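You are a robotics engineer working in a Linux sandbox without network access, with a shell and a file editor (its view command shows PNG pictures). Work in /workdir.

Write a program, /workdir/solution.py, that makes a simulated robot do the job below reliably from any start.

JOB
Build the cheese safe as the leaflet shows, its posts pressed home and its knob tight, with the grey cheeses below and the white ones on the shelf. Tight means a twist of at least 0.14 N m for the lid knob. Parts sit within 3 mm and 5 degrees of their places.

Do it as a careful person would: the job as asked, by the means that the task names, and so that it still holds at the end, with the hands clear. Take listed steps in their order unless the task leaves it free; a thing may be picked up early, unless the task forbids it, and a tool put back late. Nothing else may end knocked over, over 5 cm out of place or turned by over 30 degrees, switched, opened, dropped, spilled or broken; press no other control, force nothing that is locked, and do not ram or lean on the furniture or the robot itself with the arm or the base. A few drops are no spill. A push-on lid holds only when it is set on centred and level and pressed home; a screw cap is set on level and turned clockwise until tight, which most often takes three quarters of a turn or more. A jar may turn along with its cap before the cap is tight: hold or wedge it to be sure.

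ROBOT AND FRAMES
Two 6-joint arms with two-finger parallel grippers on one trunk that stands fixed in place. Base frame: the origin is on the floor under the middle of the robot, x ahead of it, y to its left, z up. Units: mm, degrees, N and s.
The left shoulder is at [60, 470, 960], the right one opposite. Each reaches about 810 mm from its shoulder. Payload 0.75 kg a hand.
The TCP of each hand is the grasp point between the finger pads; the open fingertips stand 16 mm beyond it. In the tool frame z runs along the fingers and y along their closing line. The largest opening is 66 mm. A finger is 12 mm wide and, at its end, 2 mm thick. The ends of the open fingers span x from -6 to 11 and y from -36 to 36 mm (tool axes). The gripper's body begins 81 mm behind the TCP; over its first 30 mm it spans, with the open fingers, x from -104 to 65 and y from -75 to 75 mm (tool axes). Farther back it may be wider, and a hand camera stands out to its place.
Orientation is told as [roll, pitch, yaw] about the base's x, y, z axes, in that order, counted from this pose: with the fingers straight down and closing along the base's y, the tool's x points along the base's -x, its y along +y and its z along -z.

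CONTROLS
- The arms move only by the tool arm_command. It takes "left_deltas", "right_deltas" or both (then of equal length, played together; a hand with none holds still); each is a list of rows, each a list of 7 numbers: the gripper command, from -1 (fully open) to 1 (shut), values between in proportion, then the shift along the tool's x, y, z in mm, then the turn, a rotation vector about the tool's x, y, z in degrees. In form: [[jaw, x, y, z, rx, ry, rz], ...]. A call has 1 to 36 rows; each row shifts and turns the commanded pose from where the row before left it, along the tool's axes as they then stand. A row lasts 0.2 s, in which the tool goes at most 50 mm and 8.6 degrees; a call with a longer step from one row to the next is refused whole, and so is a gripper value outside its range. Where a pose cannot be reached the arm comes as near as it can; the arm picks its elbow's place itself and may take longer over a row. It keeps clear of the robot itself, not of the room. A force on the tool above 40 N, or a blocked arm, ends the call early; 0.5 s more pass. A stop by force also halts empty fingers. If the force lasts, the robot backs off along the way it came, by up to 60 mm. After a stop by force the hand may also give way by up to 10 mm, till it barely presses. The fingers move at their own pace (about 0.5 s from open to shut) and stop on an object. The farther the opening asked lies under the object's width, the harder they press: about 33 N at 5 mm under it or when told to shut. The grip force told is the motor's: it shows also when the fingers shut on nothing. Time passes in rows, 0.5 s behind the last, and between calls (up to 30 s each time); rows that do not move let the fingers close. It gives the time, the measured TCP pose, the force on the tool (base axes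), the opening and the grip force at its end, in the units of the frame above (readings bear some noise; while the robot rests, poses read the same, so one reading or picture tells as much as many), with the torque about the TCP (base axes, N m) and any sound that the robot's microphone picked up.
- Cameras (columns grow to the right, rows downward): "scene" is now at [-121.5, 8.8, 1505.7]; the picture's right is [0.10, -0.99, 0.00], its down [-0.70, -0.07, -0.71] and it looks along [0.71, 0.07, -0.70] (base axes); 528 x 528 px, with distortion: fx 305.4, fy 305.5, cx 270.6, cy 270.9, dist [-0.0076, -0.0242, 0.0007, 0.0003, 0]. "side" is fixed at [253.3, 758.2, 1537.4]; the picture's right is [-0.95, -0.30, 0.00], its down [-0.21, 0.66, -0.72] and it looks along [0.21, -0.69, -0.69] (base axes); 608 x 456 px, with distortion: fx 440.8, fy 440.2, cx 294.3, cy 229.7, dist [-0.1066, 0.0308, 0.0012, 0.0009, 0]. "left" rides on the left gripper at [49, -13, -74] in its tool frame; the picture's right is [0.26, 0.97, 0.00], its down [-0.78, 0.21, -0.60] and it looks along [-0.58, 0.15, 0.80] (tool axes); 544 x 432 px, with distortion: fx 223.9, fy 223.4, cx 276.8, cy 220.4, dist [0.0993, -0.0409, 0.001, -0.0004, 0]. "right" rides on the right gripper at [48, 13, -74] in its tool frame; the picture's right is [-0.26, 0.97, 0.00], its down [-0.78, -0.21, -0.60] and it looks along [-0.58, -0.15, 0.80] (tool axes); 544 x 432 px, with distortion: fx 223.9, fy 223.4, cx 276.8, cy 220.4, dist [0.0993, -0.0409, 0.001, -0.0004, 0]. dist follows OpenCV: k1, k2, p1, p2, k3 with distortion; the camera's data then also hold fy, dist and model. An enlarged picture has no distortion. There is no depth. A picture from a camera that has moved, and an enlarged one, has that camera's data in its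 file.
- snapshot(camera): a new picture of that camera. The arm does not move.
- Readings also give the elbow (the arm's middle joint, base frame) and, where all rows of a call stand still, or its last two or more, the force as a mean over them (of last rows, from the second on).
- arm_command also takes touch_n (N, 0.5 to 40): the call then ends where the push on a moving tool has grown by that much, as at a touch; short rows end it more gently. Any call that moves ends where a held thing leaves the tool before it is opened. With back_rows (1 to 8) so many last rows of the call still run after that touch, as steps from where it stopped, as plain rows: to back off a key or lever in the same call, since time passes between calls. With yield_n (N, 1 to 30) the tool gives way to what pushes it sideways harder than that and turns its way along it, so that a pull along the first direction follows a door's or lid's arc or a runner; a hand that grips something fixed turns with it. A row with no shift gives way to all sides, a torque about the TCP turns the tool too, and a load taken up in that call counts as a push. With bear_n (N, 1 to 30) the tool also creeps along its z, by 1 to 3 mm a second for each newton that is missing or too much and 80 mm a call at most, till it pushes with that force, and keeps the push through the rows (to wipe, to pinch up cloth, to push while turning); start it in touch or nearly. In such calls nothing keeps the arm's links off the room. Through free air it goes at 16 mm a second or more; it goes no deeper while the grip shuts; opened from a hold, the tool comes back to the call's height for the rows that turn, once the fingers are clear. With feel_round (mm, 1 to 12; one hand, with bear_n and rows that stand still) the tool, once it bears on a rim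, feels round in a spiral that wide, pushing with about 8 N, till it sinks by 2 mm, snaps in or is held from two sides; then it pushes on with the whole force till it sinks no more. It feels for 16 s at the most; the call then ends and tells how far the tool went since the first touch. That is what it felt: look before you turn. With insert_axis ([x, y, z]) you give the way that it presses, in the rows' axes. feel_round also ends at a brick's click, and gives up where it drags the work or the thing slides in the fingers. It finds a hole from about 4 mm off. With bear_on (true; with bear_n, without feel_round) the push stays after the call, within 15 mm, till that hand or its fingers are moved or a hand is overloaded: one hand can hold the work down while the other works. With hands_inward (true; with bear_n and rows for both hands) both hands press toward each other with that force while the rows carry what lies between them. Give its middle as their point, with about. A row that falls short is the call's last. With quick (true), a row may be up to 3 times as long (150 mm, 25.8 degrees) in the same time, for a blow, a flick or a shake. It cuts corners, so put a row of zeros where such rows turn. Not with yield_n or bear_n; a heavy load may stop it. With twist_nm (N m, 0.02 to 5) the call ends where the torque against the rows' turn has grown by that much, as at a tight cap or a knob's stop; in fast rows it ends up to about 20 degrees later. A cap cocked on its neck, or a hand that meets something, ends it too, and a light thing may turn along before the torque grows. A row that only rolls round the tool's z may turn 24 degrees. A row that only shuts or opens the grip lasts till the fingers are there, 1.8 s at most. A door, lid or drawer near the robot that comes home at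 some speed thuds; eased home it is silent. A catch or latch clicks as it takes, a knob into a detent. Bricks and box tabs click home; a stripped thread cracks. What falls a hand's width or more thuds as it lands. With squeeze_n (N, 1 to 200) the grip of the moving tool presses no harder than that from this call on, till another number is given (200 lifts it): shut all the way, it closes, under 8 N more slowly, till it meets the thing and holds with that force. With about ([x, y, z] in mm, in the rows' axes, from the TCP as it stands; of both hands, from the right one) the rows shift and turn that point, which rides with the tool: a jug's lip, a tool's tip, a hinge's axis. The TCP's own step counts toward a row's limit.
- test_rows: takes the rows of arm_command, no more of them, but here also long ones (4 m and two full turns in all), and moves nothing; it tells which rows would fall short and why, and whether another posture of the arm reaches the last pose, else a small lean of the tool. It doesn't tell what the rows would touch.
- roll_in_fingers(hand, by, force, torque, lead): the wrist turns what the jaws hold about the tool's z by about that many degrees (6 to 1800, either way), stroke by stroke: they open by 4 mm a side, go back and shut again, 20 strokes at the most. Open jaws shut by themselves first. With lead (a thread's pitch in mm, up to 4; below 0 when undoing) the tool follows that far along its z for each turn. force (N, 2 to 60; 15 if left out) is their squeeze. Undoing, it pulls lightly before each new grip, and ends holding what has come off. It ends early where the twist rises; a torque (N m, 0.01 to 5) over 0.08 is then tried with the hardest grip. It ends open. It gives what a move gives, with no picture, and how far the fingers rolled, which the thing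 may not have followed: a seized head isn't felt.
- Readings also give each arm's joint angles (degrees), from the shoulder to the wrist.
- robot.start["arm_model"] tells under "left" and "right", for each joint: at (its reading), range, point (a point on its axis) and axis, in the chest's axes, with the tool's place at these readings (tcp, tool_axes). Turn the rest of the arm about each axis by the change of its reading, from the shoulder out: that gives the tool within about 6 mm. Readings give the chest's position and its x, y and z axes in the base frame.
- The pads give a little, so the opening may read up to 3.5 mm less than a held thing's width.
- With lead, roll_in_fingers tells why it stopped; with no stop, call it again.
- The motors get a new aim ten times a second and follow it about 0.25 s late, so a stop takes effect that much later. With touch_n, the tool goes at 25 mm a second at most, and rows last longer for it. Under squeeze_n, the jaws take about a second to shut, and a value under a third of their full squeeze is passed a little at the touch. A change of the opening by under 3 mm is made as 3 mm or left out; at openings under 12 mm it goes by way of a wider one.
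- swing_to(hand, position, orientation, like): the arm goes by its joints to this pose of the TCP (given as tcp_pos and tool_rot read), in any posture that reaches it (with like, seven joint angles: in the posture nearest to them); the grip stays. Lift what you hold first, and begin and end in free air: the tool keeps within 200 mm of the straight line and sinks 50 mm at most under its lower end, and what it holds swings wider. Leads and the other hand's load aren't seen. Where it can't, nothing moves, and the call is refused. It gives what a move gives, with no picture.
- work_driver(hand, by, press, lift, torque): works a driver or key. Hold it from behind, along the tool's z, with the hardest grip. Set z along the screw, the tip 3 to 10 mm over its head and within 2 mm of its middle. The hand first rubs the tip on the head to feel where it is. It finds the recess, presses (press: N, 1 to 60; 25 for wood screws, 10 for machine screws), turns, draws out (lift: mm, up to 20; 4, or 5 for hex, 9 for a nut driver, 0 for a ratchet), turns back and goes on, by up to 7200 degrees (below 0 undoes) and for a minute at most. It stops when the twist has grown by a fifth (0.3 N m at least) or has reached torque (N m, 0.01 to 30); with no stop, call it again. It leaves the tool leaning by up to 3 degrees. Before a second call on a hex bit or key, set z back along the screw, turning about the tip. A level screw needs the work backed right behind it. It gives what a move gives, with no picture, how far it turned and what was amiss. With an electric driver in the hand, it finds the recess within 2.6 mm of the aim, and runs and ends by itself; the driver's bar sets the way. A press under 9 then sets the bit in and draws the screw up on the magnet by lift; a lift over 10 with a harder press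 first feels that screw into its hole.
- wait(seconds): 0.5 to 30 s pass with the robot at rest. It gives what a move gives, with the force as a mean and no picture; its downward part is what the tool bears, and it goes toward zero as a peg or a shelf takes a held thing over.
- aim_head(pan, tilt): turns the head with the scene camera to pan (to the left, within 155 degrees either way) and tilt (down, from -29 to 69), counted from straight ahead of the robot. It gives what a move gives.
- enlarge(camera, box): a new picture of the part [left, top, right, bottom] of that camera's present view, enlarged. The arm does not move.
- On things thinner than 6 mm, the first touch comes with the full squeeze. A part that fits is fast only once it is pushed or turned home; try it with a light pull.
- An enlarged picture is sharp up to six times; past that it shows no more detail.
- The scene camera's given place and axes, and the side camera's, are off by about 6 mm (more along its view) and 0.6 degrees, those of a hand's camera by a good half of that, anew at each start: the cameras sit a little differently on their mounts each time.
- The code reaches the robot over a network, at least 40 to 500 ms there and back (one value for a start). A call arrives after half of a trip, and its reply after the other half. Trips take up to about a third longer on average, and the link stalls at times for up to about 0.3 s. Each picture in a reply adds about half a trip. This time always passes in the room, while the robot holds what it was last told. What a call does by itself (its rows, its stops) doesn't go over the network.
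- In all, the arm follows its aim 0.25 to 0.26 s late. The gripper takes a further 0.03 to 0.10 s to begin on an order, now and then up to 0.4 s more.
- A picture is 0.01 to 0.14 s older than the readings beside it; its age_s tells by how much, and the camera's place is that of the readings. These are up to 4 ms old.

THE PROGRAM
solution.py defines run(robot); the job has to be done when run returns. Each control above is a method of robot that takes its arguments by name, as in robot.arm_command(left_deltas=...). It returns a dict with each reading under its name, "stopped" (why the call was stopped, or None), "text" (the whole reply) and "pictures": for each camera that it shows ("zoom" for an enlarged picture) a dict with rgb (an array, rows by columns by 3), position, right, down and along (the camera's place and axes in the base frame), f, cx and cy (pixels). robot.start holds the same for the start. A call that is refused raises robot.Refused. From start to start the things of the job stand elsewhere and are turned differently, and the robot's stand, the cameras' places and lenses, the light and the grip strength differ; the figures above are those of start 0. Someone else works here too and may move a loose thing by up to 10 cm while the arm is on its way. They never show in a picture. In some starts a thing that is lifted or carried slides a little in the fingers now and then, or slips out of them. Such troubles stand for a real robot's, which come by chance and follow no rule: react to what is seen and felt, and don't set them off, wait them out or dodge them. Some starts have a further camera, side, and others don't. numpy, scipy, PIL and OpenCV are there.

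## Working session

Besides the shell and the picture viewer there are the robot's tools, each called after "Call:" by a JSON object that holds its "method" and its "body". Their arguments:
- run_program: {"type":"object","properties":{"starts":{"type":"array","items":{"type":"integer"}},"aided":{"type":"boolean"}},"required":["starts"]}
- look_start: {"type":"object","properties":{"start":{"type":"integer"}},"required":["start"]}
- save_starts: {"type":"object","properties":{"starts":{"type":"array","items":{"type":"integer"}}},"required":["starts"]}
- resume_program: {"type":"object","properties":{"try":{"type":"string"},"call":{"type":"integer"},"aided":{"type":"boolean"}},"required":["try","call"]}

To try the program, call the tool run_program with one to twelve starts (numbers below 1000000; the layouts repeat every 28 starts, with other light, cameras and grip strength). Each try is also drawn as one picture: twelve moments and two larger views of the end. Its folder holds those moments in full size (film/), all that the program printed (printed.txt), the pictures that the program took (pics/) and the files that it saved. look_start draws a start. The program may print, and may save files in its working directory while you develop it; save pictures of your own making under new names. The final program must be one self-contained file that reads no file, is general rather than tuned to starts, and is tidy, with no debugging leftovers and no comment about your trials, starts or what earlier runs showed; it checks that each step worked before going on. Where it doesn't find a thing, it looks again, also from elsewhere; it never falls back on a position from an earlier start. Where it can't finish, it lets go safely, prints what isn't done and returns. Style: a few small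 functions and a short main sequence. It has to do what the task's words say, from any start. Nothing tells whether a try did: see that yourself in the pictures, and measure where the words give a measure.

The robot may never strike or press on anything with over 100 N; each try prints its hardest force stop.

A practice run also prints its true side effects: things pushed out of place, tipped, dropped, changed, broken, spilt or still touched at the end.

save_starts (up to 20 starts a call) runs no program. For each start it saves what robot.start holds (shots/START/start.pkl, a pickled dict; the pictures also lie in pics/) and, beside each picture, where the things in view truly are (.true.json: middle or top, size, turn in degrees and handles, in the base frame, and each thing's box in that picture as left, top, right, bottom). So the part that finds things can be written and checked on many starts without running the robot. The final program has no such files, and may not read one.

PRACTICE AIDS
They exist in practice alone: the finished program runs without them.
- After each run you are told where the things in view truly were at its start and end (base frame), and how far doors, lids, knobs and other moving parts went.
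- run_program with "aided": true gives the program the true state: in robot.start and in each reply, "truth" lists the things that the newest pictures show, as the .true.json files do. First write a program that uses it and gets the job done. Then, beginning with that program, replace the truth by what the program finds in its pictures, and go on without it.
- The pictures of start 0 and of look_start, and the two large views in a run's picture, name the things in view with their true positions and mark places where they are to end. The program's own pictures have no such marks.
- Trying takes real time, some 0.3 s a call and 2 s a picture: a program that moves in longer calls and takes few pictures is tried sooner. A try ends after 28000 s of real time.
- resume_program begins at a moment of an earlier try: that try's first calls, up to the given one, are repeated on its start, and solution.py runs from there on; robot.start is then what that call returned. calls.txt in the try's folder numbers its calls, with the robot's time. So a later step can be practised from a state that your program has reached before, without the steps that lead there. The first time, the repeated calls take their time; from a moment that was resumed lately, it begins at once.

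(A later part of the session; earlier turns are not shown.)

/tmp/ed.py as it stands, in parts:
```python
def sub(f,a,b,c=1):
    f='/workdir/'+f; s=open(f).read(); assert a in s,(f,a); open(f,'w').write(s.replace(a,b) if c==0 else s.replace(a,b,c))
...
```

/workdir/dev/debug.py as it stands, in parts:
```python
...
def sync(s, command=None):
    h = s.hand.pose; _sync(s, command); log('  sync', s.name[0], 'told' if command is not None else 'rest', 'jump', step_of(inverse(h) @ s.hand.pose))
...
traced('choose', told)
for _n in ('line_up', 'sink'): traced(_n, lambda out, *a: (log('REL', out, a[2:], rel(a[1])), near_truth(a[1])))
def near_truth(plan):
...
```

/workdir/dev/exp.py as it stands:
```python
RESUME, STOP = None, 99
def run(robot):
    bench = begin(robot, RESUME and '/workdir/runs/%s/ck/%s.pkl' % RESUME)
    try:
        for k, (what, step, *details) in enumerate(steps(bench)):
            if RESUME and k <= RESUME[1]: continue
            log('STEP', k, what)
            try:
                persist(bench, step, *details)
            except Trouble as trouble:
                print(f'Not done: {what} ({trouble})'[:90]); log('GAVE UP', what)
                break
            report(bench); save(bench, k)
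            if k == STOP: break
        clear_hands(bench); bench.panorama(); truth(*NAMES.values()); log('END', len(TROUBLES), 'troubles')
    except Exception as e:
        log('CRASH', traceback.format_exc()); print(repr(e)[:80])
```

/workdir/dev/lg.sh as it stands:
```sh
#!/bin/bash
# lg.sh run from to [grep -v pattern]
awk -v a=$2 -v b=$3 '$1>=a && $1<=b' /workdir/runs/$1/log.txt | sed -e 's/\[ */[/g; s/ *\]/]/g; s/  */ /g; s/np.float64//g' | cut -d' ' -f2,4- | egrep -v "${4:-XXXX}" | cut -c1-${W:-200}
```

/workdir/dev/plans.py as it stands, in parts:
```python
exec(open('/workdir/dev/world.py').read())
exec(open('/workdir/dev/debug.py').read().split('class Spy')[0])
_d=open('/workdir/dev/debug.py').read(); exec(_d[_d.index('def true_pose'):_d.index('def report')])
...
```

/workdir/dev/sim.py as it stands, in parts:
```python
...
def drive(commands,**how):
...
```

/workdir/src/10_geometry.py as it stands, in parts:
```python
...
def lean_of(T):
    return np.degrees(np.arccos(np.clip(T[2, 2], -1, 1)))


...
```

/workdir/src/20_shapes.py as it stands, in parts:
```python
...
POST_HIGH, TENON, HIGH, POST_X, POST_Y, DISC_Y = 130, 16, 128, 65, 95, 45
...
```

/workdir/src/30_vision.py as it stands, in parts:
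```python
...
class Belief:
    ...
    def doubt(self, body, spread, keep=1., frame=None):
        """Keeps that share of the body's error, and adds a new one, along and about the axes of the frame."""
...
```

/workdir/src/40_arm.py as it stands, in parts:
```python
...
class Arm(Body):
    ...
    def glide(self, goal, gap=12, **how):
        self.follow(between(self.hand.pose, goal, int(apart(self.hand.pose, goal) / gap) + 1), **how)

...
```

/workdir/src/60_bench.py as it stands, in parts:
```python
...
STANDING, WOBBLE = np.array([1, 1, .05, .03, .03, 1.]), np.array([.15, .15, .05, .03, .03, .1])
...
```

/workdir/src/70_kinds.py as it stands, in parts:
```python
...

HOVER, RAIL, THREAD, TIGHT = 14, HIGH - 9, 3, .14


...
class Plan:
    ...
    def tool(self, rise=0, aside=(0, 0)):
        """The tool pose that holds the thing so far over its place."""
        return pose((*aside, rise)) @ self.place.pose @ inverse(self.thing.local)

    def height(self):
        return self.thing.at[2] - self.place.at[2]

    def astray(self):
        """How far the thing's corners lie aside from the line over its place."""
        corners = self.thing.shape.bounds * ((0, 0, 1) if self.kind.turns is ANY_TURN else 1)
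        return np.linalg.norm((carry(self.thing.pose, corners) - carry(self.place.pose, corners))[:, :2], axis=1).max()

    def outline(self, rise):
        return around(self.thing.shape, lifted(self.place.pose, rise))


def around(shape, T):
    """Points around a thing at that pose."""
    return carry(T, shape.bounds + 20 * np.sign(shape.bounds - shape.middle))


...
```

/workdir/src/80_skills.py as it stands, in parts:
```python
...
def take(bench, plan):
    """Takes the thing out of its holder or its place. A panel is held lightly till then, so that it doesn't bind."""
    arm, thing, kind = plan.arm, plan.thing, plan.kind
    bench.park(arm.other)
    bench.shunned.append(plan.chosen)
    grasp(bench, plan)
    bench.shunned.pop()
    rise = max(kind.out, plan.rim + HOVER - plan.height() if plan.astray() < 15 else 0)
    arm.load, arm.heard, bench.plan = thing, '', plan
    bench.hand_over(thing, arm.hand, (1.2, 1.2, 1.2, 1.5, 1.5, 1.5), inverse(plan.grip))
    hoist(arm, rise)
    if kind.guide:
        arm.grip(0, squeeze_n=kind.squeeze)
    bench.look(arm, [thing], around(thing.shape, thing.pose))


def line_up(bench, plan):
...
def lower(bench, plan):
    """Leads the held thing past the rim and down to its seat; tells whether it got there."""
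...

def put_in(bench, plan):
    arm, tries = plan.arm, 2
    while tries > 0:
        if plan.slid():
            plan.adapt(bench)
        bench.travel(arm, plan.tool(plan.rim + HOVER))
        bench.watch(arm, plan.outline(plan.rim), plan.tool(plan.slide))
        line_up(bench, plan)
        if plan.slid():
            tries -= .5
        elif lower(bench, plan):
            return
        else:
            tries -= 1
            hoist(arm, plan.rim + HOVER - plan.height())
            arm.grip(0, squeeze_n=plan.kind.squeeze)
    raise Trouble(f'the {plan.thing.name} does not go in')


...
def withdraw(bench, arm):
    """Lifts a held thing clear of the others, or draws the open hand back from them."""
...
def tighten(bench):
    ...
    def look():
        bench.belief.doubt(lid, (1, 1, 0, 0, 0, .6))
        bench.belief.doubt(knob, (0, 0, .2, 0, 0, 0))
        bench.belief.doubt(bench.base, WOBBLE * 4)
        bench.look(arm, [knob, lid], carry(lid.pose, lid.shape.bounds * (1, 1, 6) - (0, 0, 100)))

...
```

```bash
cd /workdir; W=260 dev/lg.sh 025_start76 893 1100 'sync|move|fit|> ' | head -90
```

```text
893 PLAN knob right final cost 1.2 grip [-4.28 2.47 25.79] tilt 44 roll 180 head -28 30 spare 148 38 slide 0
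945 REL None () [-0.44 -0.04 10.88 0.16 -0.06 -0.06]
945 TRUE in base [1. -4. 174.] tilt 1 yaw 34.0 | believed [-0.2 -0.6 171.] | base [516.0, 28.0, 805.0] -90.0 [513.1 27.2 824.6]
945 TRY (0, 0) 4
950 BEFORE [0.57 -2.17 3.23 -0.12 0.36 0.03]
950 TRUE in base [2. -2. 166.] tilt 1 yaw 34.0 | believed [1.9 -0.7 163.4] | base [516.0, 28.0, 805.0] -90.0 [513. 27.2 824.6]
950 TRUTH [('lid', 516.0, 29.0, 961.0, 0, -90.0)]
951 TEXT arm_command stopped in row 2 (right hand): it sank and bears again, or is held from two sides; the commanded pose is now the measured one ['the right tool went since the first touch: [-2.8, 0.4, -5.3]', 'stopped in row 2 (right hand): it sank and bear
951 FELT 10.0 [-1.6 -1.1 0.1] [0.33 3.09 -2.21 0.28 0.3 0.55]
955 AFTER [0.91 0.12 -1.13 -0.42 0.02 0.19]
955 TRUE in base [-1. -1. 161.] tilt 0 yaw 35.0 | believed [-0.8 -0.7 159.1] | base [516.0, 28.0, 805.0] -90.0 [512.8 26.8 824.6]
955 TRUTH [('lid', 515.0, 27.0, 961.0, 0, -90.0)]
956 TRY (0, 3) 4
961 BEFORE [3.67 -2.4 4.17 -0.29 0.09 -0.29]
961 TRUE in base [2. -1. 166.] tilt 1 yaw 35.0 | believed [2.8 0.4 164.4] | base [516.0, 28.0, 805.0] -90.0 [512.8 26.7 824.6]
961 TRUTH [('lid', 515.0, 26.0, 961.0, 0, -90.0)]
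962 TEXT arm_command stopped in row 2 (right hand): it sank and bears again, or is held from two sides; the commanded pose is now the measured one ['the right tool went since the first touch: [-2.2, 0.9, -5.0]', 'stopped in row 2 (right hand): it sank and bear
962 FELT 8.600000000000136 [-1.5 -1.8 1.2] [4.19 1.98 -1.03 -0.33 0.37 -0.9]
966 AFTER [0.87 -0.3 -1.01 -1.04 -0.15 -0.76]
966 TRUE in base [0. 0. 161.] tilt 0 yaw 35.0 | believed [0.6 0.5 159.2] | base [516.0, 28.0, 805.0] -90.0 [513.1 26.7 824.7]
966 TRUTH [('lid', 516.0, 28.0, 961.0, 0, -90.0)]
967 TRY (3, 3) 4
975 BEFORE [5.24 -4.06 4.41 0.01 -0.48 -0.22]
975 TRUE in base [5. 1. 166.] tilt 1 yaw 35.0 | believed [6. 2. 164.6] | base [516.0, 28.0, 805.0] -90.0 [513. 26.6 824.7]
975 TRUTH [('lid', 515.0, 26.0, 961.0, 0, -90.0)]
976 TEXT arm_command stopped in row 2 (right hand): it sank and bears again, or is held from two sides; the commanded pose is now the measured one ['the right tool went since the first touch: [-5.5, -1.9, -5.9]', 'stopped in row 2 (right hand): it sank and bea
976 FELT 19.59999999999991 [1. 2.5 -1.6] [2.3 1.66 -1.43 -0.77 -3.38 0.41]
980 AFTER [1.37 -0.02 -0.93 -0.18 -0.91 0.03]
980 TRUE in base [-2. -2. 161.] tilt 0 yaw 36.0 | believed [-0.4 -1. 159.4] | base [517.0, 29.0, 805.0] -90.0 [513.1 26.9 824.8]
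980 TRUTH [('lid', 515.0, 27.0, 961.0, 0, -90.0)]
981 TRY (-3, 3) 4
989 BEFORE [1.58 0.77 2.83 -0.66 -0.45 -0.18]
989 TRUE in base [-3. -1. 165.] tilt 1 yaw 36.0 | believed [-1.1 -0.2 163.1] | base [517.0, 29.0, 805.0] -90.0 [513.2 26.8 824.8]
989 TRUTH [('lid', 515.0, 27.0, 961.0, 0, -90.0)]
990 TEXT arm_command None ['the right tool went since the first touch: [2.0, -3.6, -4.5]'] None
990 FELT 19.399999999999864 [-2.2 -0.5 5.3] [1.24 -0.02 -2.41 0.25 -1.59 3.23]
994 AFTER [1.62 0.28 -0.72 0.14 -1.26 3.11]
994 TRUE in base [2. -2. 161.] tilt 0 yaw 38.0 | believed [1.6 -1.7 159.7] | base [514.0, 26.0, 805.0] -90.0 [512. 25.1 824.7]
994 TRUTH [('lid', 516.0, 24.0, 961.0, 0, -90.0)]
995 TRY (0, -1.5) 8
1663.2 ['r221'] lid:122/0.96 | hand(1.0,0.1) | chi 11
1663.2 ['s1806'] lid:116/0.95 post:38/0.66 post:55/0.93 long :62/0.95 | | chi 26
1663.2 ['l571'] lid:135/0.91 post:31/0.97 end p:30/0.97 | | chi 13
1663.2 ['r221', 's1806', 'l571'] knob:81/0.88 | knob(0.4,1.0) | chi 0
1663.2 [-1.75 -3.76 4.62 -0.17 0.73 0.09]
1663.2 in base [3. -6. 166.] tilt 1 yaw 35.0 | believed [3. -6. 165.1] | base [514.0, 26.0, 805.0] -90.0 [511.9 25. 824.6]
1663.2 [('lid', 514.0, 24.0, 961.0, 0, -90.0)]
1682.1 arm_command stopped in row 2 (right hand): it sank and bears again, or is held from two sides; the commanded pose is now the measured one ['the right tool went since the first touch: [-2.3, 6.8, -10.6]', 'stopped in row 2 (right hand): it sank and bears
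1682.1 18.899999999999864 [-0.4 -1.2 1.] [5.56 3.42 -6.32 -0.61 -0.16 -1.05]
1683.0 r rest jump [0.16 -0.06 0.02 0. 0.1 -0.01]
1683.0 ['r221'] lid:118/0.97 | lid(1.6,0.0) | chi 5
1683.0 ['s1806'] lid:110/0.99 post:31/0.55 post:52/0.98 long :55/0.91 | lid(0.9,0.1) | chi 4
1683.0 ['l571'] lid:124/0.90 post:35/0.97 end p:31/0.94 | | chi 3
1683.0 ['r221', 's1806', 'l571'] knob:80/0.84 | knob(5.2,0.8) | chi 25
1683.0 [0.82 -0.46 -1.37 -0.92 0.34 -0.5]
1683.0 in base [0. 0. 161.] tilt 0 yaw 35.0 | believed [-0.1 0.1 159.1] | base [514.0, 26.0, 805.0] -90.0 [511.8 24.9 824.6]
1683.0 [('lid', 514.0, 26.0, 961.0, 0, -90.0)]
1686.3 r 2 at [511. 24.9 1007.6] err [0.84 0.18 3.79] [0.39 0.19 0.05] F [0.4 0.7 -1.8] op 29.9 {'push': (0, 0, 0), 'free': False}
1686.3 (0, 7) 8
1687.3 r 1 at [509.6 31.8 999.] err [-0.03 0.81 1.15] [0.18 0.18 -0.32] F [-2.9 -3.7 -1.] op 29.9 
1688.4 r 1 at [510.1 31.3 1001.7] err [0.5 0.36 3.85] [0.14 -0.5 0.13] F [3. 5.3 -0.8] op 29.9 
1689.5 r 1 at [507.9 29. 993.7] err [-1.68 -1.96 -4.12] [-0.2 0.9 -0.12] F [-1.1 0.3 -0.7] op 29.9 
1690.6 r 1 at [510.1 31.8 998.8] err [0.52 0.85 0.95] [0. -0.23 0.03] F [-2.2 -4.1 -2.] op 29.9 
1692.1 r 3 at [510.3 32.3 990.5] err [0.69 1.36 3.71] [0.38 -0.35 0.3] F [0.2 0.7 3.] op 29.9 {'free': False}
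1692.1 ['r221'] lid:113/0.99 | hand(1.0,0.1) | chi 12
1692.1 ['s1806'] lid:111/0.76 post:42/0.81 post:57/0.95 long :55/0.89 | | chi 17
1692.1 ['l571'] lid:124/0.96 post:38/0.97 end p:33/0.94 | hand(0.6,0.2) | chi 12
1692.1 ['r221', 's1806', 'l571'] knob:85/0.88 | knob(0.5,1.1) | chi 1
1692.1 [7.45 2.22 4.8 -0.75 -1.31 0.42]
1692.1 in base [2. 6. 166.] tilt 1 yaw 36.0 | believed [1.2 6.1 165.2] | base [514.0, 26.0, 805.0] -90.0 [511.7 25. 824.6]
1692.1 [('lid', 515.0, 24.0, 961.0, 0, -90.0)]
1711.1 arm_command None ['the right tool went since the first touch: [3.1, 3.1, -4.3]'] None
1711.1 19.0 [2. -1.5 8.1] [13.81 2.88 0.24 -1.68 -2.7 -0.54]
1712.0 r rest jump [0.07 0.68 0.2 -0.15 -0.01 -0.13]
1712.0 ['r221'] lid:101/0.98 | lid(0.7,0.1) | chi 1
1712.0 ['s1806'] lid:111/1.00 post:48/0.73 post:56/0.88 long :50/0.90 | lid(1.2,0.1) | chi 8
1712.0 ['l571'] lid:127/0.94 post:38/0.92 end p:34/0.97 | | chi 2
1712.0 ['r221', 's1806', 'l571'] knob:86/0.81 | knob(3.1,3.3) | chi 10
1712.0 [12.23 0.75 2.84 0.01 0.03 -0.7]
1712.0 in base [4. 7. 165.] tilt 17 yaw 36.0 | believed [4.5 8.1 163.2] | base [514.0, 26.0, 805.0] -90.0 [511.4 25. 824.7]
1712.0 [('lid', 514.0, 24.0, 961.0, 0, -90.0)]
1715.3 r 2 at [515.5 31.7 1001.2] err [0.16 -1.27 0.33] [-0.31 0.35 -0.08] F [-0.2 1.2 -2.4] op 29.4 {'push': (0, 0, 0), 'free': False}
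1715.3 (2, 0) 2
1716.6 r 2 at [512.4 22.2 997.4] err [0.56 0.27 2.49] [0.25 -0.17 0.08] F [4. 3.4 -1.1] op 29.4 
1717.6 r 1 at [512.4 20.7 993.1] err [0.61 -1.22 -1.78] [-0.32 0.09 -0.27] F [0.6 -0.7 0.5] op 29.4 
1718.7 r 1 at [511.4 21.8 993.3] err [-0.41 -0.16 -1.61] [-0.22 0.15 0.17] F [2.5 3.3 -0.3] op 29.4 
1720.0 r 1 at [512.7 22.4 999.1] err [0.86 0.47 4.2] [0.16 -0.43 0.25] F [1.5 0.9 -1.6] op 29.4 
1721.8 r 4 at [512.2 23.8 988.3] err [0.34 1.84 4.37] [0.59 -0.64 0.36] F [-0.3 -1.4 5.3] op 29.4 {'free': False}
1721.8 ['r221'] lid:102/0.97 | | chi 0
1721.8 ['s1806'] lid:117/0.98 post:30/0.50 post:54/0.98 long :56/0.95 | | chi 0
```

```bash
cd /workdir; cat dev/ed.py; cat > /tmp/e.py <<'EOF'
import sys; sys.path.insert(0,'dev')
from ed import *
f='src/80_skills.py'
sub(f,'''    rise = max(kind.out, plan.rim + HOVER - plan.height() if plan.astray() < 15 else 0)
    arm.load, arm.heard, bench.plan = thing, '', plan
''','''    rise = max(kind.out, plan.rim + HOVER - plan.height() if plan.astray() < 15 else 0)
    arm.load, arm.heard, bench.plan, plan.origin.local = thing, '', plan, thing.local
''')
sub(f,'''    bench.look(arm, [thing], around(thing.shape, thing.pose))
''','''    bench.look(arm, [thing], around(thing.shape, thing.pose))
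    withdraw(bench, arm)
''')
sub(f,'''def put_in(bench, plan):
    arm, tries = plan.arm, 2
''','''def set_on_stud(bench, plan):
    """Sets the knob on the stud; while it stands on the stud's end, the robot feels round. Tells whether it is on."""
    arm = plan.arm
    for attempt in range(3):
        arm.glide(plan.tool(-1), gap=5, free=False)
        if attempt:
            with suppress(Trouble):
                drive({arm: [arm.command] * 2}, bear_n=4, feel_round=5, insert_axis=(-arm.command[2, :3]).tolist())
            arm.sync()
        bench.belief.doubt(plan.place.parent, LID_PLAY)
        bench.belief.doubt(bench.base, WOBBLE * 4)
        bench.look(arm, [plan.thing], plan.outline(0))
        if plan.height() < 1.8 or lean_of(plan.thing.pose) > 6:
            return lean_of(plan.thing.pose) < 6
    return False


def put_in(bench, plan):
    arm, tries = plan.arm, 2
''')
sub(f,'''        elif lower(bench, plan):''','''        elif (set_on_stud if plan.final and plan.thing.name == 'knob' else lower)(bench, plan):''')
sub(f,'''bench.belief.doubt(lid, (1, 1, 0, 0, 0, .6))''','''bench.belief.doubt(lid, LID_PLAY)''')
sub('src/70_kinds.py','''HOVER, RAIL, THREAD, TIGHT = 14, HIGH - 9, 3, .14
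''','''HOVER, RAIL, THREAD, TIGHT, LID_PLAY = 14, HIGH - 9, 3, .14, (1, 1, 0, 0, 0, .6)
''')
sub('dev/debug.py',"for _n in ('line_up', 'sink')","for _n in ('line_up', 'sink', 'set_on_stud')")
EOF
python3 /tmp/e.py; ./mk.sh dev/debug.py dev/exp.py; python3 dev/lint.py; cat dev/sum.py; timeout 500 python3 dev/sim.py 5,18,1 2 2>&1 | tail -22
```

```text
def sub(f,a,b,c=1):
    f='/workdir/'+f; s=open(f).read(); assert a in s,(f,a); open(f,'w').write(s.replace(a,b) if c==0 else s.replace(a,b,c))
def span(f,a,b,new):
    f='/workdir/'+f; s=open(f).read(); i=s.index(a); j=s.index(b,i+1) if b else len(s); open(f,'w').write(s[:i]+new+s[j:])
unused ['run', 'LOG', 'finish']
unused attrs ['call', 'wrapper', 'clear', 'worth', 'part']
import re,sys,glob
for f in sorted(glob.glob(f'/workdir/runs/{sys.argv[1]}*/log.txt')):
    L=[l.split(None,2) for l in open(f) if l[:4].strip().isdigit() or l[:5].strip().isdigit()]
    out=[];last=None;step=None;n0=0;tr=0;fin=''
    for i,(n,t,l) in enumerate(L):
        if l.startswith(('STEP','END')):
            if step is not None: out.append(f'{step}:{int(n)-n0}'+'!'*min(tr,3)+fin)
            step,n0,tr,fin=l.split()[1],int(n),0,''
        if l.startswith('TROUBLE'): tr+=1
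        m=re.search(r'\| base \[(\S+), (\S+), \S+\] (\S+)',l)
        if m:
            b=[float(x) for x in m.groups()]
            if last and (abs(b[0]-last[0])+abs(b[1]-last[1])>4 or abs(b[2]-last[2])>1.5): fin+='<%d:%d,%d,%d>'%(int(n),b[0]-last[0],b[1]-last[1],b[2]-last[2]) if step!='6' else ''
            last=b
    print(f.split('/')[-2][9:],' '.join(out))
2 y0 40 [ 0. -1. -0.] | 5 [-38,10,12] l/2 r/2 | 6 l/2 | 7 l/5 | 8 lg6/2 | 9 rg-7/3 | 10 l/1 | 11 l/2 | 12 l/4 | 13 [-41,10,12] | 14 lg22/8 | 15 rg-7/8 | 16 r/3 | 17 r/1 | 18 18s
```

Call:
{"method": "run_program", "body": {"starts": [84,85,89,90,96,100,102,103,106,110], "aided": true}}

```text
start 84: the program ran to its end; ended at 2172 s after 1345 calls; force stops 0; side effects: none; picture: runs/026_start84/film.png
truly, at the start (base frame, mm): cheese safe base middle [560.0, 80.0, 805.0], turned -90.0 degrees; end panel middle [596.0, 300.0, 848.0], turned -90.0 degrees; long panel middle [665.0, 330.0, 848.0], turned -90.0 degrees; end panel middle [596.0, -140.0, 848.0], turned -90.0 degrees; long panel middle [665.0, -170.0, 848.0], turned -90.0 degrees; slatted shelf middle [475.0, 445.0, 805.0], turned 0.0 degrees; grey goat cheese middle [538.0, 254.0, 800.0], turned -178.0 degrees; grey goat cheese middle [422.0, 335.0, 800.0], turned -90.0 degrees; white goat cheese middle [414.0, 222.0, 800.0], turned 175.0 degrees; white goat cheese middle [510.0, 335.0, 800.0], turned -90.0 degrees; cheese safe lid middle [454.0, -175.0, 797.0], turned -95.0 degrees; corner post middle [405.0, 170.0, 857.0], turned 180.0 degrees; corner post middle [405.0, 110.0, 857.0], turned 180.0 degrees; corner post middle [405.0, 50.0, 857.0], turned 180.0 degrees; corner post middle [405.0, -10.0, 857.0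], turned 180.0 degrees; lid knob middle [597.0, -270.0, 802.0], turned 153.0 degrees
truly, at the end (base frame, mm): cheese safe base middle [523.0, 76.0, 805.0], turned -84.0 degrees; end panel middle [513.0, 166.0, 890.0], turned 6.0 degrees; long panel middle [587.0, 83.0, 890.0], turned -84.0 degrees; end panel middle [533.0, -14.0, 890.0], turned -174.0 degrees; long panel middle [458.0, 69.0, 890.0], turned -84.0 degrees; slatted shelf middle [522.0, 76.0, 915.0], turned -83.0 degrees; grey goat cheese middle [518.0, 120.0, 842.0], turned -93.0 degrees; grey goat cheese middle [528.0, 30.0, 842.0], turned 137.0 degrees; white goat cheese middle [528.0, 30.0, 915.0], turned -158.0 degrees; white goat cheese middle [517.0, 120.0, 915.0], turned 158.0 degrees; cheese safe lid middle [522.0, 77.0, 961.0], turned -85.0 degrees; corner post middle [577.0, 177.0, 883.0], turned -84.0 degrees; corner post middle [448.0, 163.0, 883.0], turned -174.0 degrees; corner post middle [468.0, -26.0, 883.0], turned -176.0 degrees; corner post middle [598.0, -12.0, 883.0], turned 96.0 degrees; lid knob middle [522.0, 77.0, 983.0], turned 144.0 degrees

start 85: the program ran to its end; ended at 1961 s after 1105 calls; force stops 0; side effects: none; picture: runs/026_start85/film.png
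truly, at the start (base frame, mm): cheese safe base middle [560.0, 130.0, 805.0], turned -90.0 degrees; end panel middle [596.0, 350.0, 848.0], turned -90.0 degrees; long panel middle [665.0, 380.0, 848.0], turned -90.0 degrees; end panel middle [596.0, -90.0, 848.0], turned -90.0 degrees; long panel middle [665.0, -120.0, 848.0], turned -90.0 degrees; slatted shelf middle [475.0, 495.0, 805.0], turned 0.0 degrees; grey goat cheese middle [510.0, 300.0, 800.0], turned -90.0 degrees; grey goat cheese middle [387.0, 379.0, 800.0], turned 71.0 degrees; white goat cheese middle [411.0, 282.0, 800.0], turned -90.0 degrees; white goat cheese middle [510.0, 385.0, 800.0], turned -90.0 degrees; cheese safe lid middle [468.0, -165.0, 797.0], turned -90.0 degrees; corner post middle [405.0, 220.0, 857.0], turned 180.0 degrees; corner post middle [405.0, 160.0, 857.0], turned 180.0 degrees; corner post middle [405.0, 100.0, 857.0], turned 180.0 degrees; corner post middle [405.0, 40.0, 857.0], turned 180.0 degrees; lid knob middle [620.0, -292.0, 802.0], turned 72.0 degrees
truly, at the end (base frame, mm): cheese safe base middle [524.0, 109.0, 805.0], turned -91.0 degrees; end panel middle [525.0, 199.0, 890.0], turned -1.0 degrees; long panel middle [589.0, 107.0, 890.0], turned -91.0 degrees; end panel middle [522.0, 18.0, 890.0], turned 179.0 degrees; long panel middle [590.0, -124.0, 809.0], turned -89.0 degrees; slatted shelf middle [525.0, 108.0, 915.0], turned -91.0 degrees; grey goat cheese middle [523.0, 154.0, 842.0], turned 42.0 degrees; grey goat cheese middle [525.0, 63.0, 842.0], turned 81.0 degrees; white goat cheese middle [525.0, 63.0, 915.0], turned -51.0 degrees; white goat cheese middle [526.0, 153.0, 915.0], turned -63.0 degrees; cheese safe lid middle [467.0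, -165.0, 797.0], turned -90.0 degrees; corner post middle [590.0, 203.0, 883.0], turned -90.0 degrees; corner post middle [587.0, 13.0, 883.0], turned -90.0 degrees; corner post middle [460.0, 204.0, 883.0], turned 178.0 degrees; corner post middle [457.0, 14.0, 883.0], turned -90.0 degrees; lid knob middle [618.0, -293.0, 802.0], turned 72.0 degrees
Not done: long panel (the long panel is nowhere to be seen)

start 89: the program ran to its end; ended at 1743 s after 990 calls; force stops 0; side effects: none; picture: runs/026_start89/film.png
truly, at the start (base frame, mm): cheese safe base middle [560.0, 30.0, 805.0], turned -90.0 degrees; end panel middle [596.0, 250.0, 848.0], turned -90.0 degrees; long panel middle [665.0, 280.0, 848.0], turned -90.0 degrees; end panel middle [596.0, -190.0, 848.0], turned -90.0 degrees; long panel middle [665.0, -220.0, 848.0], turned -90.0 degrees; slatted shelf middle [475.0, 395.0, 805.0], turned 0.0 degrees; grey goat cheese middle [472.0, 206.0, 800.0], turned 69.0 degrees; grey goat cheese middle [422.0, 285.0, 800.0], turned -90.0 degrees; white goat cheese middle [349.0, 258.0, 794.0], turned -11.0 degrees; white goat cheese middle [539.0, 291.0, 800.0], turned -170.0 degrees; cheese safe lid middle [468.0, -265.0, 797.0], turned -90.0 degrees; corner post middle [405.0, 120.0, 857.0], turned -180.0 degrees; corner post middle [405.0, 60.0, 857.0], turned -180.0 degrees; corner post middle [405.0, 0.0, 857.0], turned -180.0 degrees; corner post middle [405.0, -60.0, 857.0], turned -180.0 degrees; lid knob middle [615.0, -319.0, 802.0], turned 61.0 degrees
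truly, at the end (base frame, mm): cheese safe base middle [518.0, 34.0, 805.0], turned -77.0 degrees; end panel middle [498.0, 122.0, 890.0], turned 13.0 degrees; long panel middle [672.0, 301.0, 809.0], turned -117.0 degrees; end panel middle [539.0, -54.0, 890.0], turned -167.0 degrees; long panel middle [665.0, -220.0, 848.0], turned -90.0 degrees; slatted shelf middle [518.0, 34.0, 915.0], turned -76.0 degrees; grey goat cheese middle [507.0, 79.0, 842.0], turned 153.0 degrees; grey goat cheese middle [529.0, -11.0, 842.0], turned 175.0 degrees; white goat cheese middle [530.0, -9.0, 915.0], turned -111.0 degrees; white goat cheese middle [509.0, 76.0, 915.0], turned 113.0 degrees; cheese safe lid middle [468.0, -265.0, 797.0], turned -90.0 degrees; corner post middle [559.0, 142.0, 883.0], turned -76.0 degrees; corner post middle [433.0, 112.0, 883.0], turned -76.0 degrees; corner post middle [477.0, -73.0, 883.0], turned 104.0 degrees; corner post middle [603.0, -43.0, 883.0], turned 103.0 degrees; lid knob middle [615.0, -319.0, 802.0], turned 61.0 degrees
Not done: long panel (the long panel is out of reach)

start 90: the program ran to its end; ended at 2752 s after 1520 calls; force stops 0; side effects: none; picture: runs/026_start90/film.png
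truly, at the start (base frame, mm): cheese safe base middle [560.0, -20.0, 805.0], turned -90.0 degrees; end panel middle [596.0, 200.0, 848.0], turned -90.0 degrees; long panel middle [665.0, 230.0, 848.0], turned -90.0 degrees; end panel middle [596.0, -240.0, 848.0], turned -90.0 degrees; long panel middle [665.0, -270.0, 848.0], turned -90.0 degrees; slatted shelf middle [475.0, 345.0, 805.0], turned 0.0 degrees; grey goat cheese middle [510.0, 150.0, 800.0], turned -90.0 degrees; grey goat cheese middle [443.0, 237.0, 800.0], turned -90.0 degrees; white goat cheese middle [412.0, 133.0, 800.0], turned 126.0 degrees; white goat cheese middle [510.0, 235.0, 800.0], turned -90.0 degrees; cheese safe lid middle [459.0, -396.0, 797.0], turned -100.0 degrees; corner post middle [405.0, 70.0, 857.0], turned 180.0 degrees; corner post middle [405.0, 10.0, 857.0], turned 180.0 degrees; corner post middle [405.0, -50.0, 857.0], turned 180.0 degrees; corner post middle [405.0, -110.0, 857.0], turned 180.0 degrees; lid knob middle [595.0, -448.0, 802.0], turned 90.0 degrees
truly, at the end (base frame, mm): cheese safe base middle [527.0, -36.0, 805.0], turned -103.0 degrees; end panel middle [548.0, 52.0, 890.0], turned -13.0 degrees; long panel middle [463.0, -21.0, 890.0], turned -103.0 degrees; end panel middle [507.0, -125.0, 890.0], turned 167.0 degrees; long panel middle [590.0, -51.0, 890.0], turned -103.0 degrees; slatted shelf middle [525.0, -37.0, 915.0], turned 77.0 degrees; grey goat cheese middle [537.0, 9.0, 842.0], turned 28.0 degrees; grey goat cheese middle [515.0, -81.0, 842.0], turned -150.0 degrees; white goat cheese middle [515.0, -80.0, 915.0], turned 133.0 degrees; white goat cheese middle [536.0, 7.0, 915.0], turned -118.0 degrees; cheese safe lid middle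 [527.0, -36.0, 961.0], turned -104.0 degrees; corner post middle [612.0, 41.0, 883.0], turned -103.0 degrees; corner post middle [486.0, 71.0, 883.0], turned -104.0 degrees; corner post middle [442.0, -114.0, 883.0], turned 77.0 degrees; corner post middle [569.0, -144.0, 883.0], turned 77.0 degrees; lid knob middle [527.0, -36.0, 983.0], turned -157.0 degrees

start 96: the program ran to its end; ended at 2118 s after 1284 calls; force stops 0; side effects: none; picture: runs/026_start96/film.png
truly, at the start (base frame, mm): cheese safe base middle [560.0, 80.0, 805.0], turned -90.0 degrees; end panel middle [596.0, 300.0, 848.0], turned -90.0 degrees; long panel middle [665.0, 330.0, 848.0], turned -90.0 degrees; end panel middle [596.0, -140.0, 848.0], turned -90.0 degrees; long panel middle [665.0, -170.0, 848.0], turned -90.0 degrees; slatted shelf middle [475.0, 445.0, 805.0], turned 0.0 degrees; grey goat cheese middle [509.0, 236.0, 800.0], turned -172.0 degrees; grey goat cheese middle [422.0, 335.0, 800.0], turned -90.0 degrees; white goat cheese middle [390.0, 253.0, 800.0], turned -150.0 degrees; white goat cheese middle [510.0, 335.0, 800.0], turned -90.0 degrees; cheese safe lid middle [465.0, -317.0, 797.0], turned -84.0 degrees; corner post middle [405.0, 170.0, 857.0], turned 180.0 degrees; corner post middle [405.0, 110.0, 857.0], turned 180.0 degrees; corner post middle [405.0, 50.0, 857.0], turned 180.0 degrees; corner post middle [405.0, -10.0, 857.0], turned 180.0 degrees; lid knob middle [603.0, -339.0, 802.0], turned 133.0 degrees
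truly, at the end (base frame, mm): cheese safe base middle [519.0, 68.0, 805.0], turned -84.0 degrees; end panel middle [510.0, 158.0, 890.0], turned 6.0 degrees; long panel middle [584.0, 74.0, 890.0], turned -84.0 degrees; end panel middle [529.0, -22.0, 890.0], turned -174.0 degrees; long panel middle [454.0, 61.0, 890.0], turned -84.0 degrees; slatted shelf middle [518.0, 68.0, 915.0], turned 97.0 degrees; grey goat cheese middle [516.0, 113.0, 842.0], turned -84.0 degrees; grey goat cheese middle [525.0, 23.0, 842.0], turned -85.0 degrees; white goat cheese middle [512.0, 114.0, 915.0], turned -103.0 degrees; white goat cheese middle [523.0, 24.0, 915.0], turned -93.0 degrees; cheese safe lid middle [519.0, 67.0, 961.0], turned -85.0 degrees; corner post middle [574.0, 169.0, 883.0], turned -84.0 degrees; corner post middle [445.0, 156.0, 883.0], turned -174.0 degrees; corner post middle [464.0, -33.0, 883.0], turned -174.0 degrees; corner post middle [594.0, -20.0, 883.0], turned 96.0 degrees; lid knob middle [519.0, 67.0, 983.0], turned 145.0 degrees

start 100: the program ran to its end; ended at 2612 s after 1616 calls; force stops 0; side effects: none; picture: runs/026_start100/film.png
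truly, at the start (base frame, mm): cheese safe base middle [560.0, -20.0, 805.0], turned -90.0 degrees; end panel middle [596.0, 200.0, 848.0], turned -90.0 degrees; long panel middle [665.0, 230.0, 848.0], turned -90.0 degrees; end panel middle [596.0, -240.0, 848.0], turned -90.0 degrees; long panel middle [665.0, -270.0, 848.0], turned -90.0 degrees; slatted shelf middle [475.0, 345.0, 805.0], turned 0.0 degrees; grey goat cheese middle [510.0, 150.0, 800.0], turned -90.0 degrees; grey goat cheese middle [387.0, 250.0, 800.0], turned -96.0 degrees; white goat cheese middle [388.0, 129.0, 800.0], turned 92.0 degrees; white goat cheese middle [510.0, 235.0, 800.0], turned -90.0 degrees; cheese safe lid middle [450.0, -294.0, 797.0], turned -81.0 degrees; corner post middle [405.0, 70.0, 857.0], turned 180.0 degrees; corner post middle [405.0, 10.0, 857.0], turned 180.0 degrees; corner post middle [405.0, -50.0, 857.0], turned 180.0 degrees; corner post middle [405.0, -110.0, 857.0], turned 180.0 degrees; lid knob middle [615.0, -393.0, 802.0], turned 6.0 degrees
truly, at the end (base frame, mm): cheese safe base middle [530.0, -34.0, 805.0], turned -102.0 degrees; end panel middle [548.0, 55.0, 890.0], turned -12.0 degrees; long panel middle [466.0, -22.0, 890.0], turned -102.0 degrees; end panel middle [511.0, -123.0, 890.0], turned 168.0 degrees; long panel middle [593.0, -48.0, 890.0], turned -102.0 degrees; slatted shelf middle [531.0, -33.0, 915.0], turned -102.0 degrees; grey goat cheese middle [539.0, 10.0, 850.0], turned -25.0 degrees; grey goat cheese middle [520.0, -79.0, 842.0], turned -176.0 degrees; white goat cheese middle [522.0, -77.0, 915.0], turned 100.0 degrees; white goat cheese middle [538.0, 12.0, 915.0], turned -102.0 degrees; cheese safe lid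 middle [530.0, -34.0, 961.0], turned -103.0 degrees; corner post middle [612.0, 46.0, 883.0], turned -102.0 degrees; corner post middle [485.0, 72.0, 883.0], turned -102.0 degrees; corner post middle [447.0, -114.0, 883.0], turned 78.0 degrees; corner post middle [574.0, -140.0, 883.0], turned 79.0 degrees; lid knob middle [530.0, -34.0, 983.0], turned 29.0 degrees

start 102: the program ran to its end; ended at 795 s after 396 calls; force stops 0; side effects: none; picture: runs/026_start102/film.png
truly, at the start (base frame, mm): cheese safe base middle [560.0, 130.0, 805.0], turned -90.0 degrees; end panel middle [596.0, 350.0, 848.0], turned -90.0 degrees; long panel middle [665.0, 380.0, 848.0], turned -90.0 degrees; end panel middle [596.0, -90.0, 848.0], turned -90.0 degrees; long panel middle [665.0, -120.0, 848.0], turned -90.0 degrees; slatted shelf middle [475.0, 495.0, 805.0], turned 0.0 degrees; grey goat cheese middle [510.0, 300.0, 800.0], turned -90.0 degrees; grey goat cheese middle [381.0, 382.0, 800.0], turned 128.0 degrees; white goat cheese middle [422.0, 300.0, 800.0], turned -90.0 degrees; white goat cheese middle [526.0, 376.0, 800.0], turned 90.0 degrees; cheese safe lid middle [465.0, -271.0, 797.0], turned -91.0 degrees; corner post middle [405.0, 220.0, 857.0], turned 180.0 degrees; corner post middle [405.0, 160.0, 857.0], turned 180.0 degrees; corner post middle [405.0, 100.0, 857.0], turned 180.0 degrees; corner post middle [405.0, 40.0, 857.0], turned 180.0 degrees; lid knob middle [503.0, -109.0, 802.0], turned -172.0 degrees
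truly, at the end (base frame, mm): cheese safe base middle [525.0, 108.0, 805.0], turned -92.0 degrees; end panel middle [597.0, 350.0, 848.0], turned -90.0 degrees; long panel middle [665.0, 380.0, 848.0], turned -90.0 degrees; end panel middle [597.0, -90.0, 848.0], turned -90.0 degrees; long panel middle [665.0, -120.0, 848.0], turned -90.0 degrees; slatted shelf middle [475.0, 495.0, 805.0], turned 0.0 degrees; grey goat cheese middle [526.0, 155.0, 842.0], turned 47.0 degrees; grey goat cheese middle [525.0, 64.0, 842.0], turned 136.0 degrees; white goat cheese middle [422.0, 300.0, 800.0], turned -90.0 degrees; white goat cheese middle [526.0, 376.0, 800.0], turned 90.0 degrees; cheese safe lid middle [465.0, -271.0, 797.0], turned -91.0 degrees; corner post middle [593.0, 201.0, 883.0], turned -92.0 degrees; corner post middle [587.0, 11.0, 883.0], turned -91.0 degrees; corner post middle [463.0, 205.0, 883.0], turned 178.0 degrees; corner post middle [457.0, 15.0, 883.0], turned 179.0 degrees; lid knob middle [503.0, -109.0, 802.0], turned -173.0 degrees
Not done: end panel (there is no clear way)

start 103: the program ran to its end; ended at 1639 s after 912 calls; force stops 0; side effects: none; picture: runs/026_start103/film.png
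truly, at the start (base frame, mm): cheese safe base middle [560.0, 130.0, 805.0], turned -90.0 degrees; end panel middle [596.0, 350.0, 848.0], turned -90.0 degrees; long panel middle [665.0, 380.0, 848.0], turned -90.0 degrees; end panel middle [596.0, -90.0, 848.0], turned -90.0 degrees; long panel middle [665.0, -120.0, 848.0], turned -90.0 degrees; slatted shelf middle [475.0, 495.0, 805.0], turned 0.0 degrees; grey goat cheese middle [510.0, 300.0, 800.0], turned -90.0 degrees; grey goat cheese middle [384.0, 390.0, 800.0], turned 61.0 degrees; white goat cheese middle [376.0, 317.0, 800.0], turned -95.0 degrees; white goat cheese middle [510.0, 385.0, 800.0], turned -90.0 degrees; cheese safe lid middle [452.0, -109.0, 797.0], turned -180.0 degrees; corner post middle [405.0, 220.0, 857.0], turned 180.0 degrees; corner post middle [405.0, 160.0, 857.0], turned 180.0 degrees; corner post middle [405.0, 100.0, 857.0], turned 180.0 degrees; corner post middle [405.0, 40.0, 857.0], turned 180.0 degrees; lid knob middle [602.0, -222.0, 802.0], turned 162.0 degrees
truly, at the end (base frame, mm): cheese safe base middle [522.0, 110.0, 805.0], turned -90.0 degrees; end panel middle [522.0, 200.0, 890.0], turned 0.0 degrees; long panel middle [665.0, 379.0, 848.0], turned -90.0 degrees; end panel middle [521.0, 19.0, 890.0], turned 180.0 degrees; long panel middle [665.0, -120.0, 848.0], turned -90.0 degrees; slatted shelf middle [521.0, 109.0, 915.0], turned -90.0 degrees; grey goat cheese middle [521.0, 156.0, 842.0], turned 21.0 degrees; grey goat cheese middle [522.0, 65.0, 842.0], turned 60.0 degrees; white goat cheese middle [523.0, 65.0, 915.0], turned 126.0 degrees; white goat cheese middle [522.0, 153.0, 915.0], turned -102.0 degrees; cheese safe lid middle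 [452.0, -109.0, 797.0], turned -180.0 degrees; corner post middle [587.0, 205.0, 883.0], turned -90.0 degrees; corner post middle [586.0, 15.0, 883.0], turned -89.0 degrees; corner post middle [457.0, 205.0, 883.0], turned 180.0 degrees; corner post middle [456.0, 15.0, 883.0], turned -90.0 degrees; lid knob middle [602.0, -222.0, 802.0], turned 162.0 degrees
Not done: long panel (the long panel is nowhere to be seen)

start 106: the program ran to its end; ended at 2255 s after 1486 calls; force stops 0; side effects: none; picture: runs/026_start106/film.png
truly, at the start (base frame, mm): cheese safe base middle [560.0, -70.0, 805.0], turned -90.0 degrees; end panel middle [596.0, 150.0, 848.0], turned -90.0 degrees; long panel middle [665.0, 180.0, 848.0], turned -90.0 degrees; end panel middle [596.0, -290.0, 848.0], turned -90.0 degrees; long panel middle [665.0, -320.0, 848.0], turned -90.0 degrees; slatted shelf middle [475.0, 295.0, 805.0], turned 0.0 degrees; grey goat cheese middle [510.0, 100.0, 800.0], turned -90.0 degrees; grey goat cheese middle [373.0, 168.0, 800.0], turned 168.0 degrees; white goat cheese middle [422.0, 100.0, 800.0], turned -90.0 degrees; white goat cheese middle [516.0, 205.0, 800.0], turned -84.0 degrees; cheese safe lid middle [431.0, -407.0, 797.0], turned 85.0 degrees; corner post middle [405.0, 20.0, 857.0], turned 180.0 degrees; corner post middle [405.0, -40.0, 857.0], turned 180.0 degrees; corner post middle [405.0, -100.0, 857.0], turned 180.0 degrees; corner post middle [405.0, -160.0, 857.0], turned 180.0 degrees; lid knob middle [571.0, -417.0, 802.0], turned -69.0 degrees
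truly, at the end (base frame, mm): cheese safe base middle [517.0, -70.0, 805.0], turned -100.0 degrees; end panel middle [533.0, 19.0, 890.0], turned -10.0 degrees; long panel middle [454.0, -58.0, 890.0], turned -100.0 degrees; end panel middle [501.0, -159.0, 890.0], turned 170.0 degrees; long panel middle [582.0, -81.0, 890.0], turned -100.0 degrees; slatted shelf middle [519.0, -69.0, 915.0], turned -100.0 degrees; grey goat cheese middle [526.0, -25.0, 842.0], turned 34.0 degrees; grey goat cheese middle [511.0, -113.0, 842.0], turned 99.0 degrees; white goat cheese middle [512.0, -112.0, 915.0], turned 51.0 degrees; white goat cheese middle [525.0, -23.0, 915.0], turned -71.0 degrees; cheese safe lid middle [518.0, -69.0, 961.0], turned 81.0 degrees; corner post middle [597.0, 13.0, 883.0], turned -99.0 degrees; corner post middle [469.0, 35.0, 883.0], turned 170.0 degrees; corner post middle [437.0, -152.0, 883.0], turned 79.0 degrees; corner post middle [565.0, -174.0, 883.0], turned 80.0 degrees; lid knob middle [518.0, -69.0, 983.0], turned 51.0 degrees

start 110: the program ran to its end; ended at 1855 s after 1195 calls; force stops 0; side effects: none; picture: runs/026_start110/film.png
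truly, at the start (base frame, mm): cheese safe base middle [560.0, 30.0, 805.0], turned -90.0 degrees; end panel middle [596.0, 250.0, 848.0], turned -90.0 degrees; long panel middle [665.0, 280.0, 848.0], turned -90.0 degrees; end panel middle [596.0, -190.0, 848.0], turned -90.0 degrees; long panel middle [665.0, -220.0, 848.0], turned -90.0 degrees; slatted shelf middle [475.0, 395.0, 805.0], turned 0.0 degrees; grey goat cheese middle [510.0, 200.0, 800.0], turned -90.0 degrees; grey goat cheese middle [351.0, 272.0, 794.0], turned 148.0 degrees; white goat cheese middle [372.0, 183.0, 800.0], turned 114.0 degrees; white goat cheese middle [520.0, 294.0, 800.0], turned 38.0 degrees; cheese safe lid middle [468.0, -265.0, 797.0], turned -90.0 degrees; corner post middle [405.0, 120.0, 857.0], turned -180.0 degrees; corner post middle [405.0, 60.0, 857.0], turned -180.0 degrees; corner post middle [405.0, 0.0, 857.0], turned -180.0 degrees; corner post middle [405.0, -60.0, 857.0], turned -180.0 degrees; lid knob middle [588.0, -332.0, 802.0], turned -3.0 degrees
truly, at the end (base frame, mm): cheese safe base middle [523.0, 38.0, 805.0], turned -78.0 degrees; end panel middle [504.0, 126.0, 890.0], turned 12.0 degrees; long panel middle [586.0, 52.0, 890.0], turned -78.0 degrees; end panel middle [542.0, -51.0, 890.0], turned -168.0 degrees; long panel middle [460.0, 25.0, 890.0], turned -78.0 degrees; slatted shelf middle [522.0, 36.0, 915.0], turned -78.0 degrees; grey goat cheese middle [512.0, 82.0, 842.0], turned 12.0 degrees; grey goat cheese middle [532.0, -6.0, 842.0], turned -165.0 degrees; white goat cheese middle [531.0, -9.0, 915.0], turned 27.0 degrees; white goat cheese middle [513.0, 79.0, 915.0], turned -39.0 degrees; cheese safe lid middle [525.0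, 37.0, 961.0], turned -78.0 degrees; corner post middle [567.0, 144.0, 883.0], turned -78.0 degrees; corner post middle [439.0, 117.0, 883.0], turned -168.0 degrees; corner post middle [479.0, -68.0, 883.0], turned 101.0 degrees; corner post middle [606.0, -41.0, 883.0], turned 102.0 degrees; lid knob middle [525.0, 37.0, 983.0], turned 6.0 degrees
```

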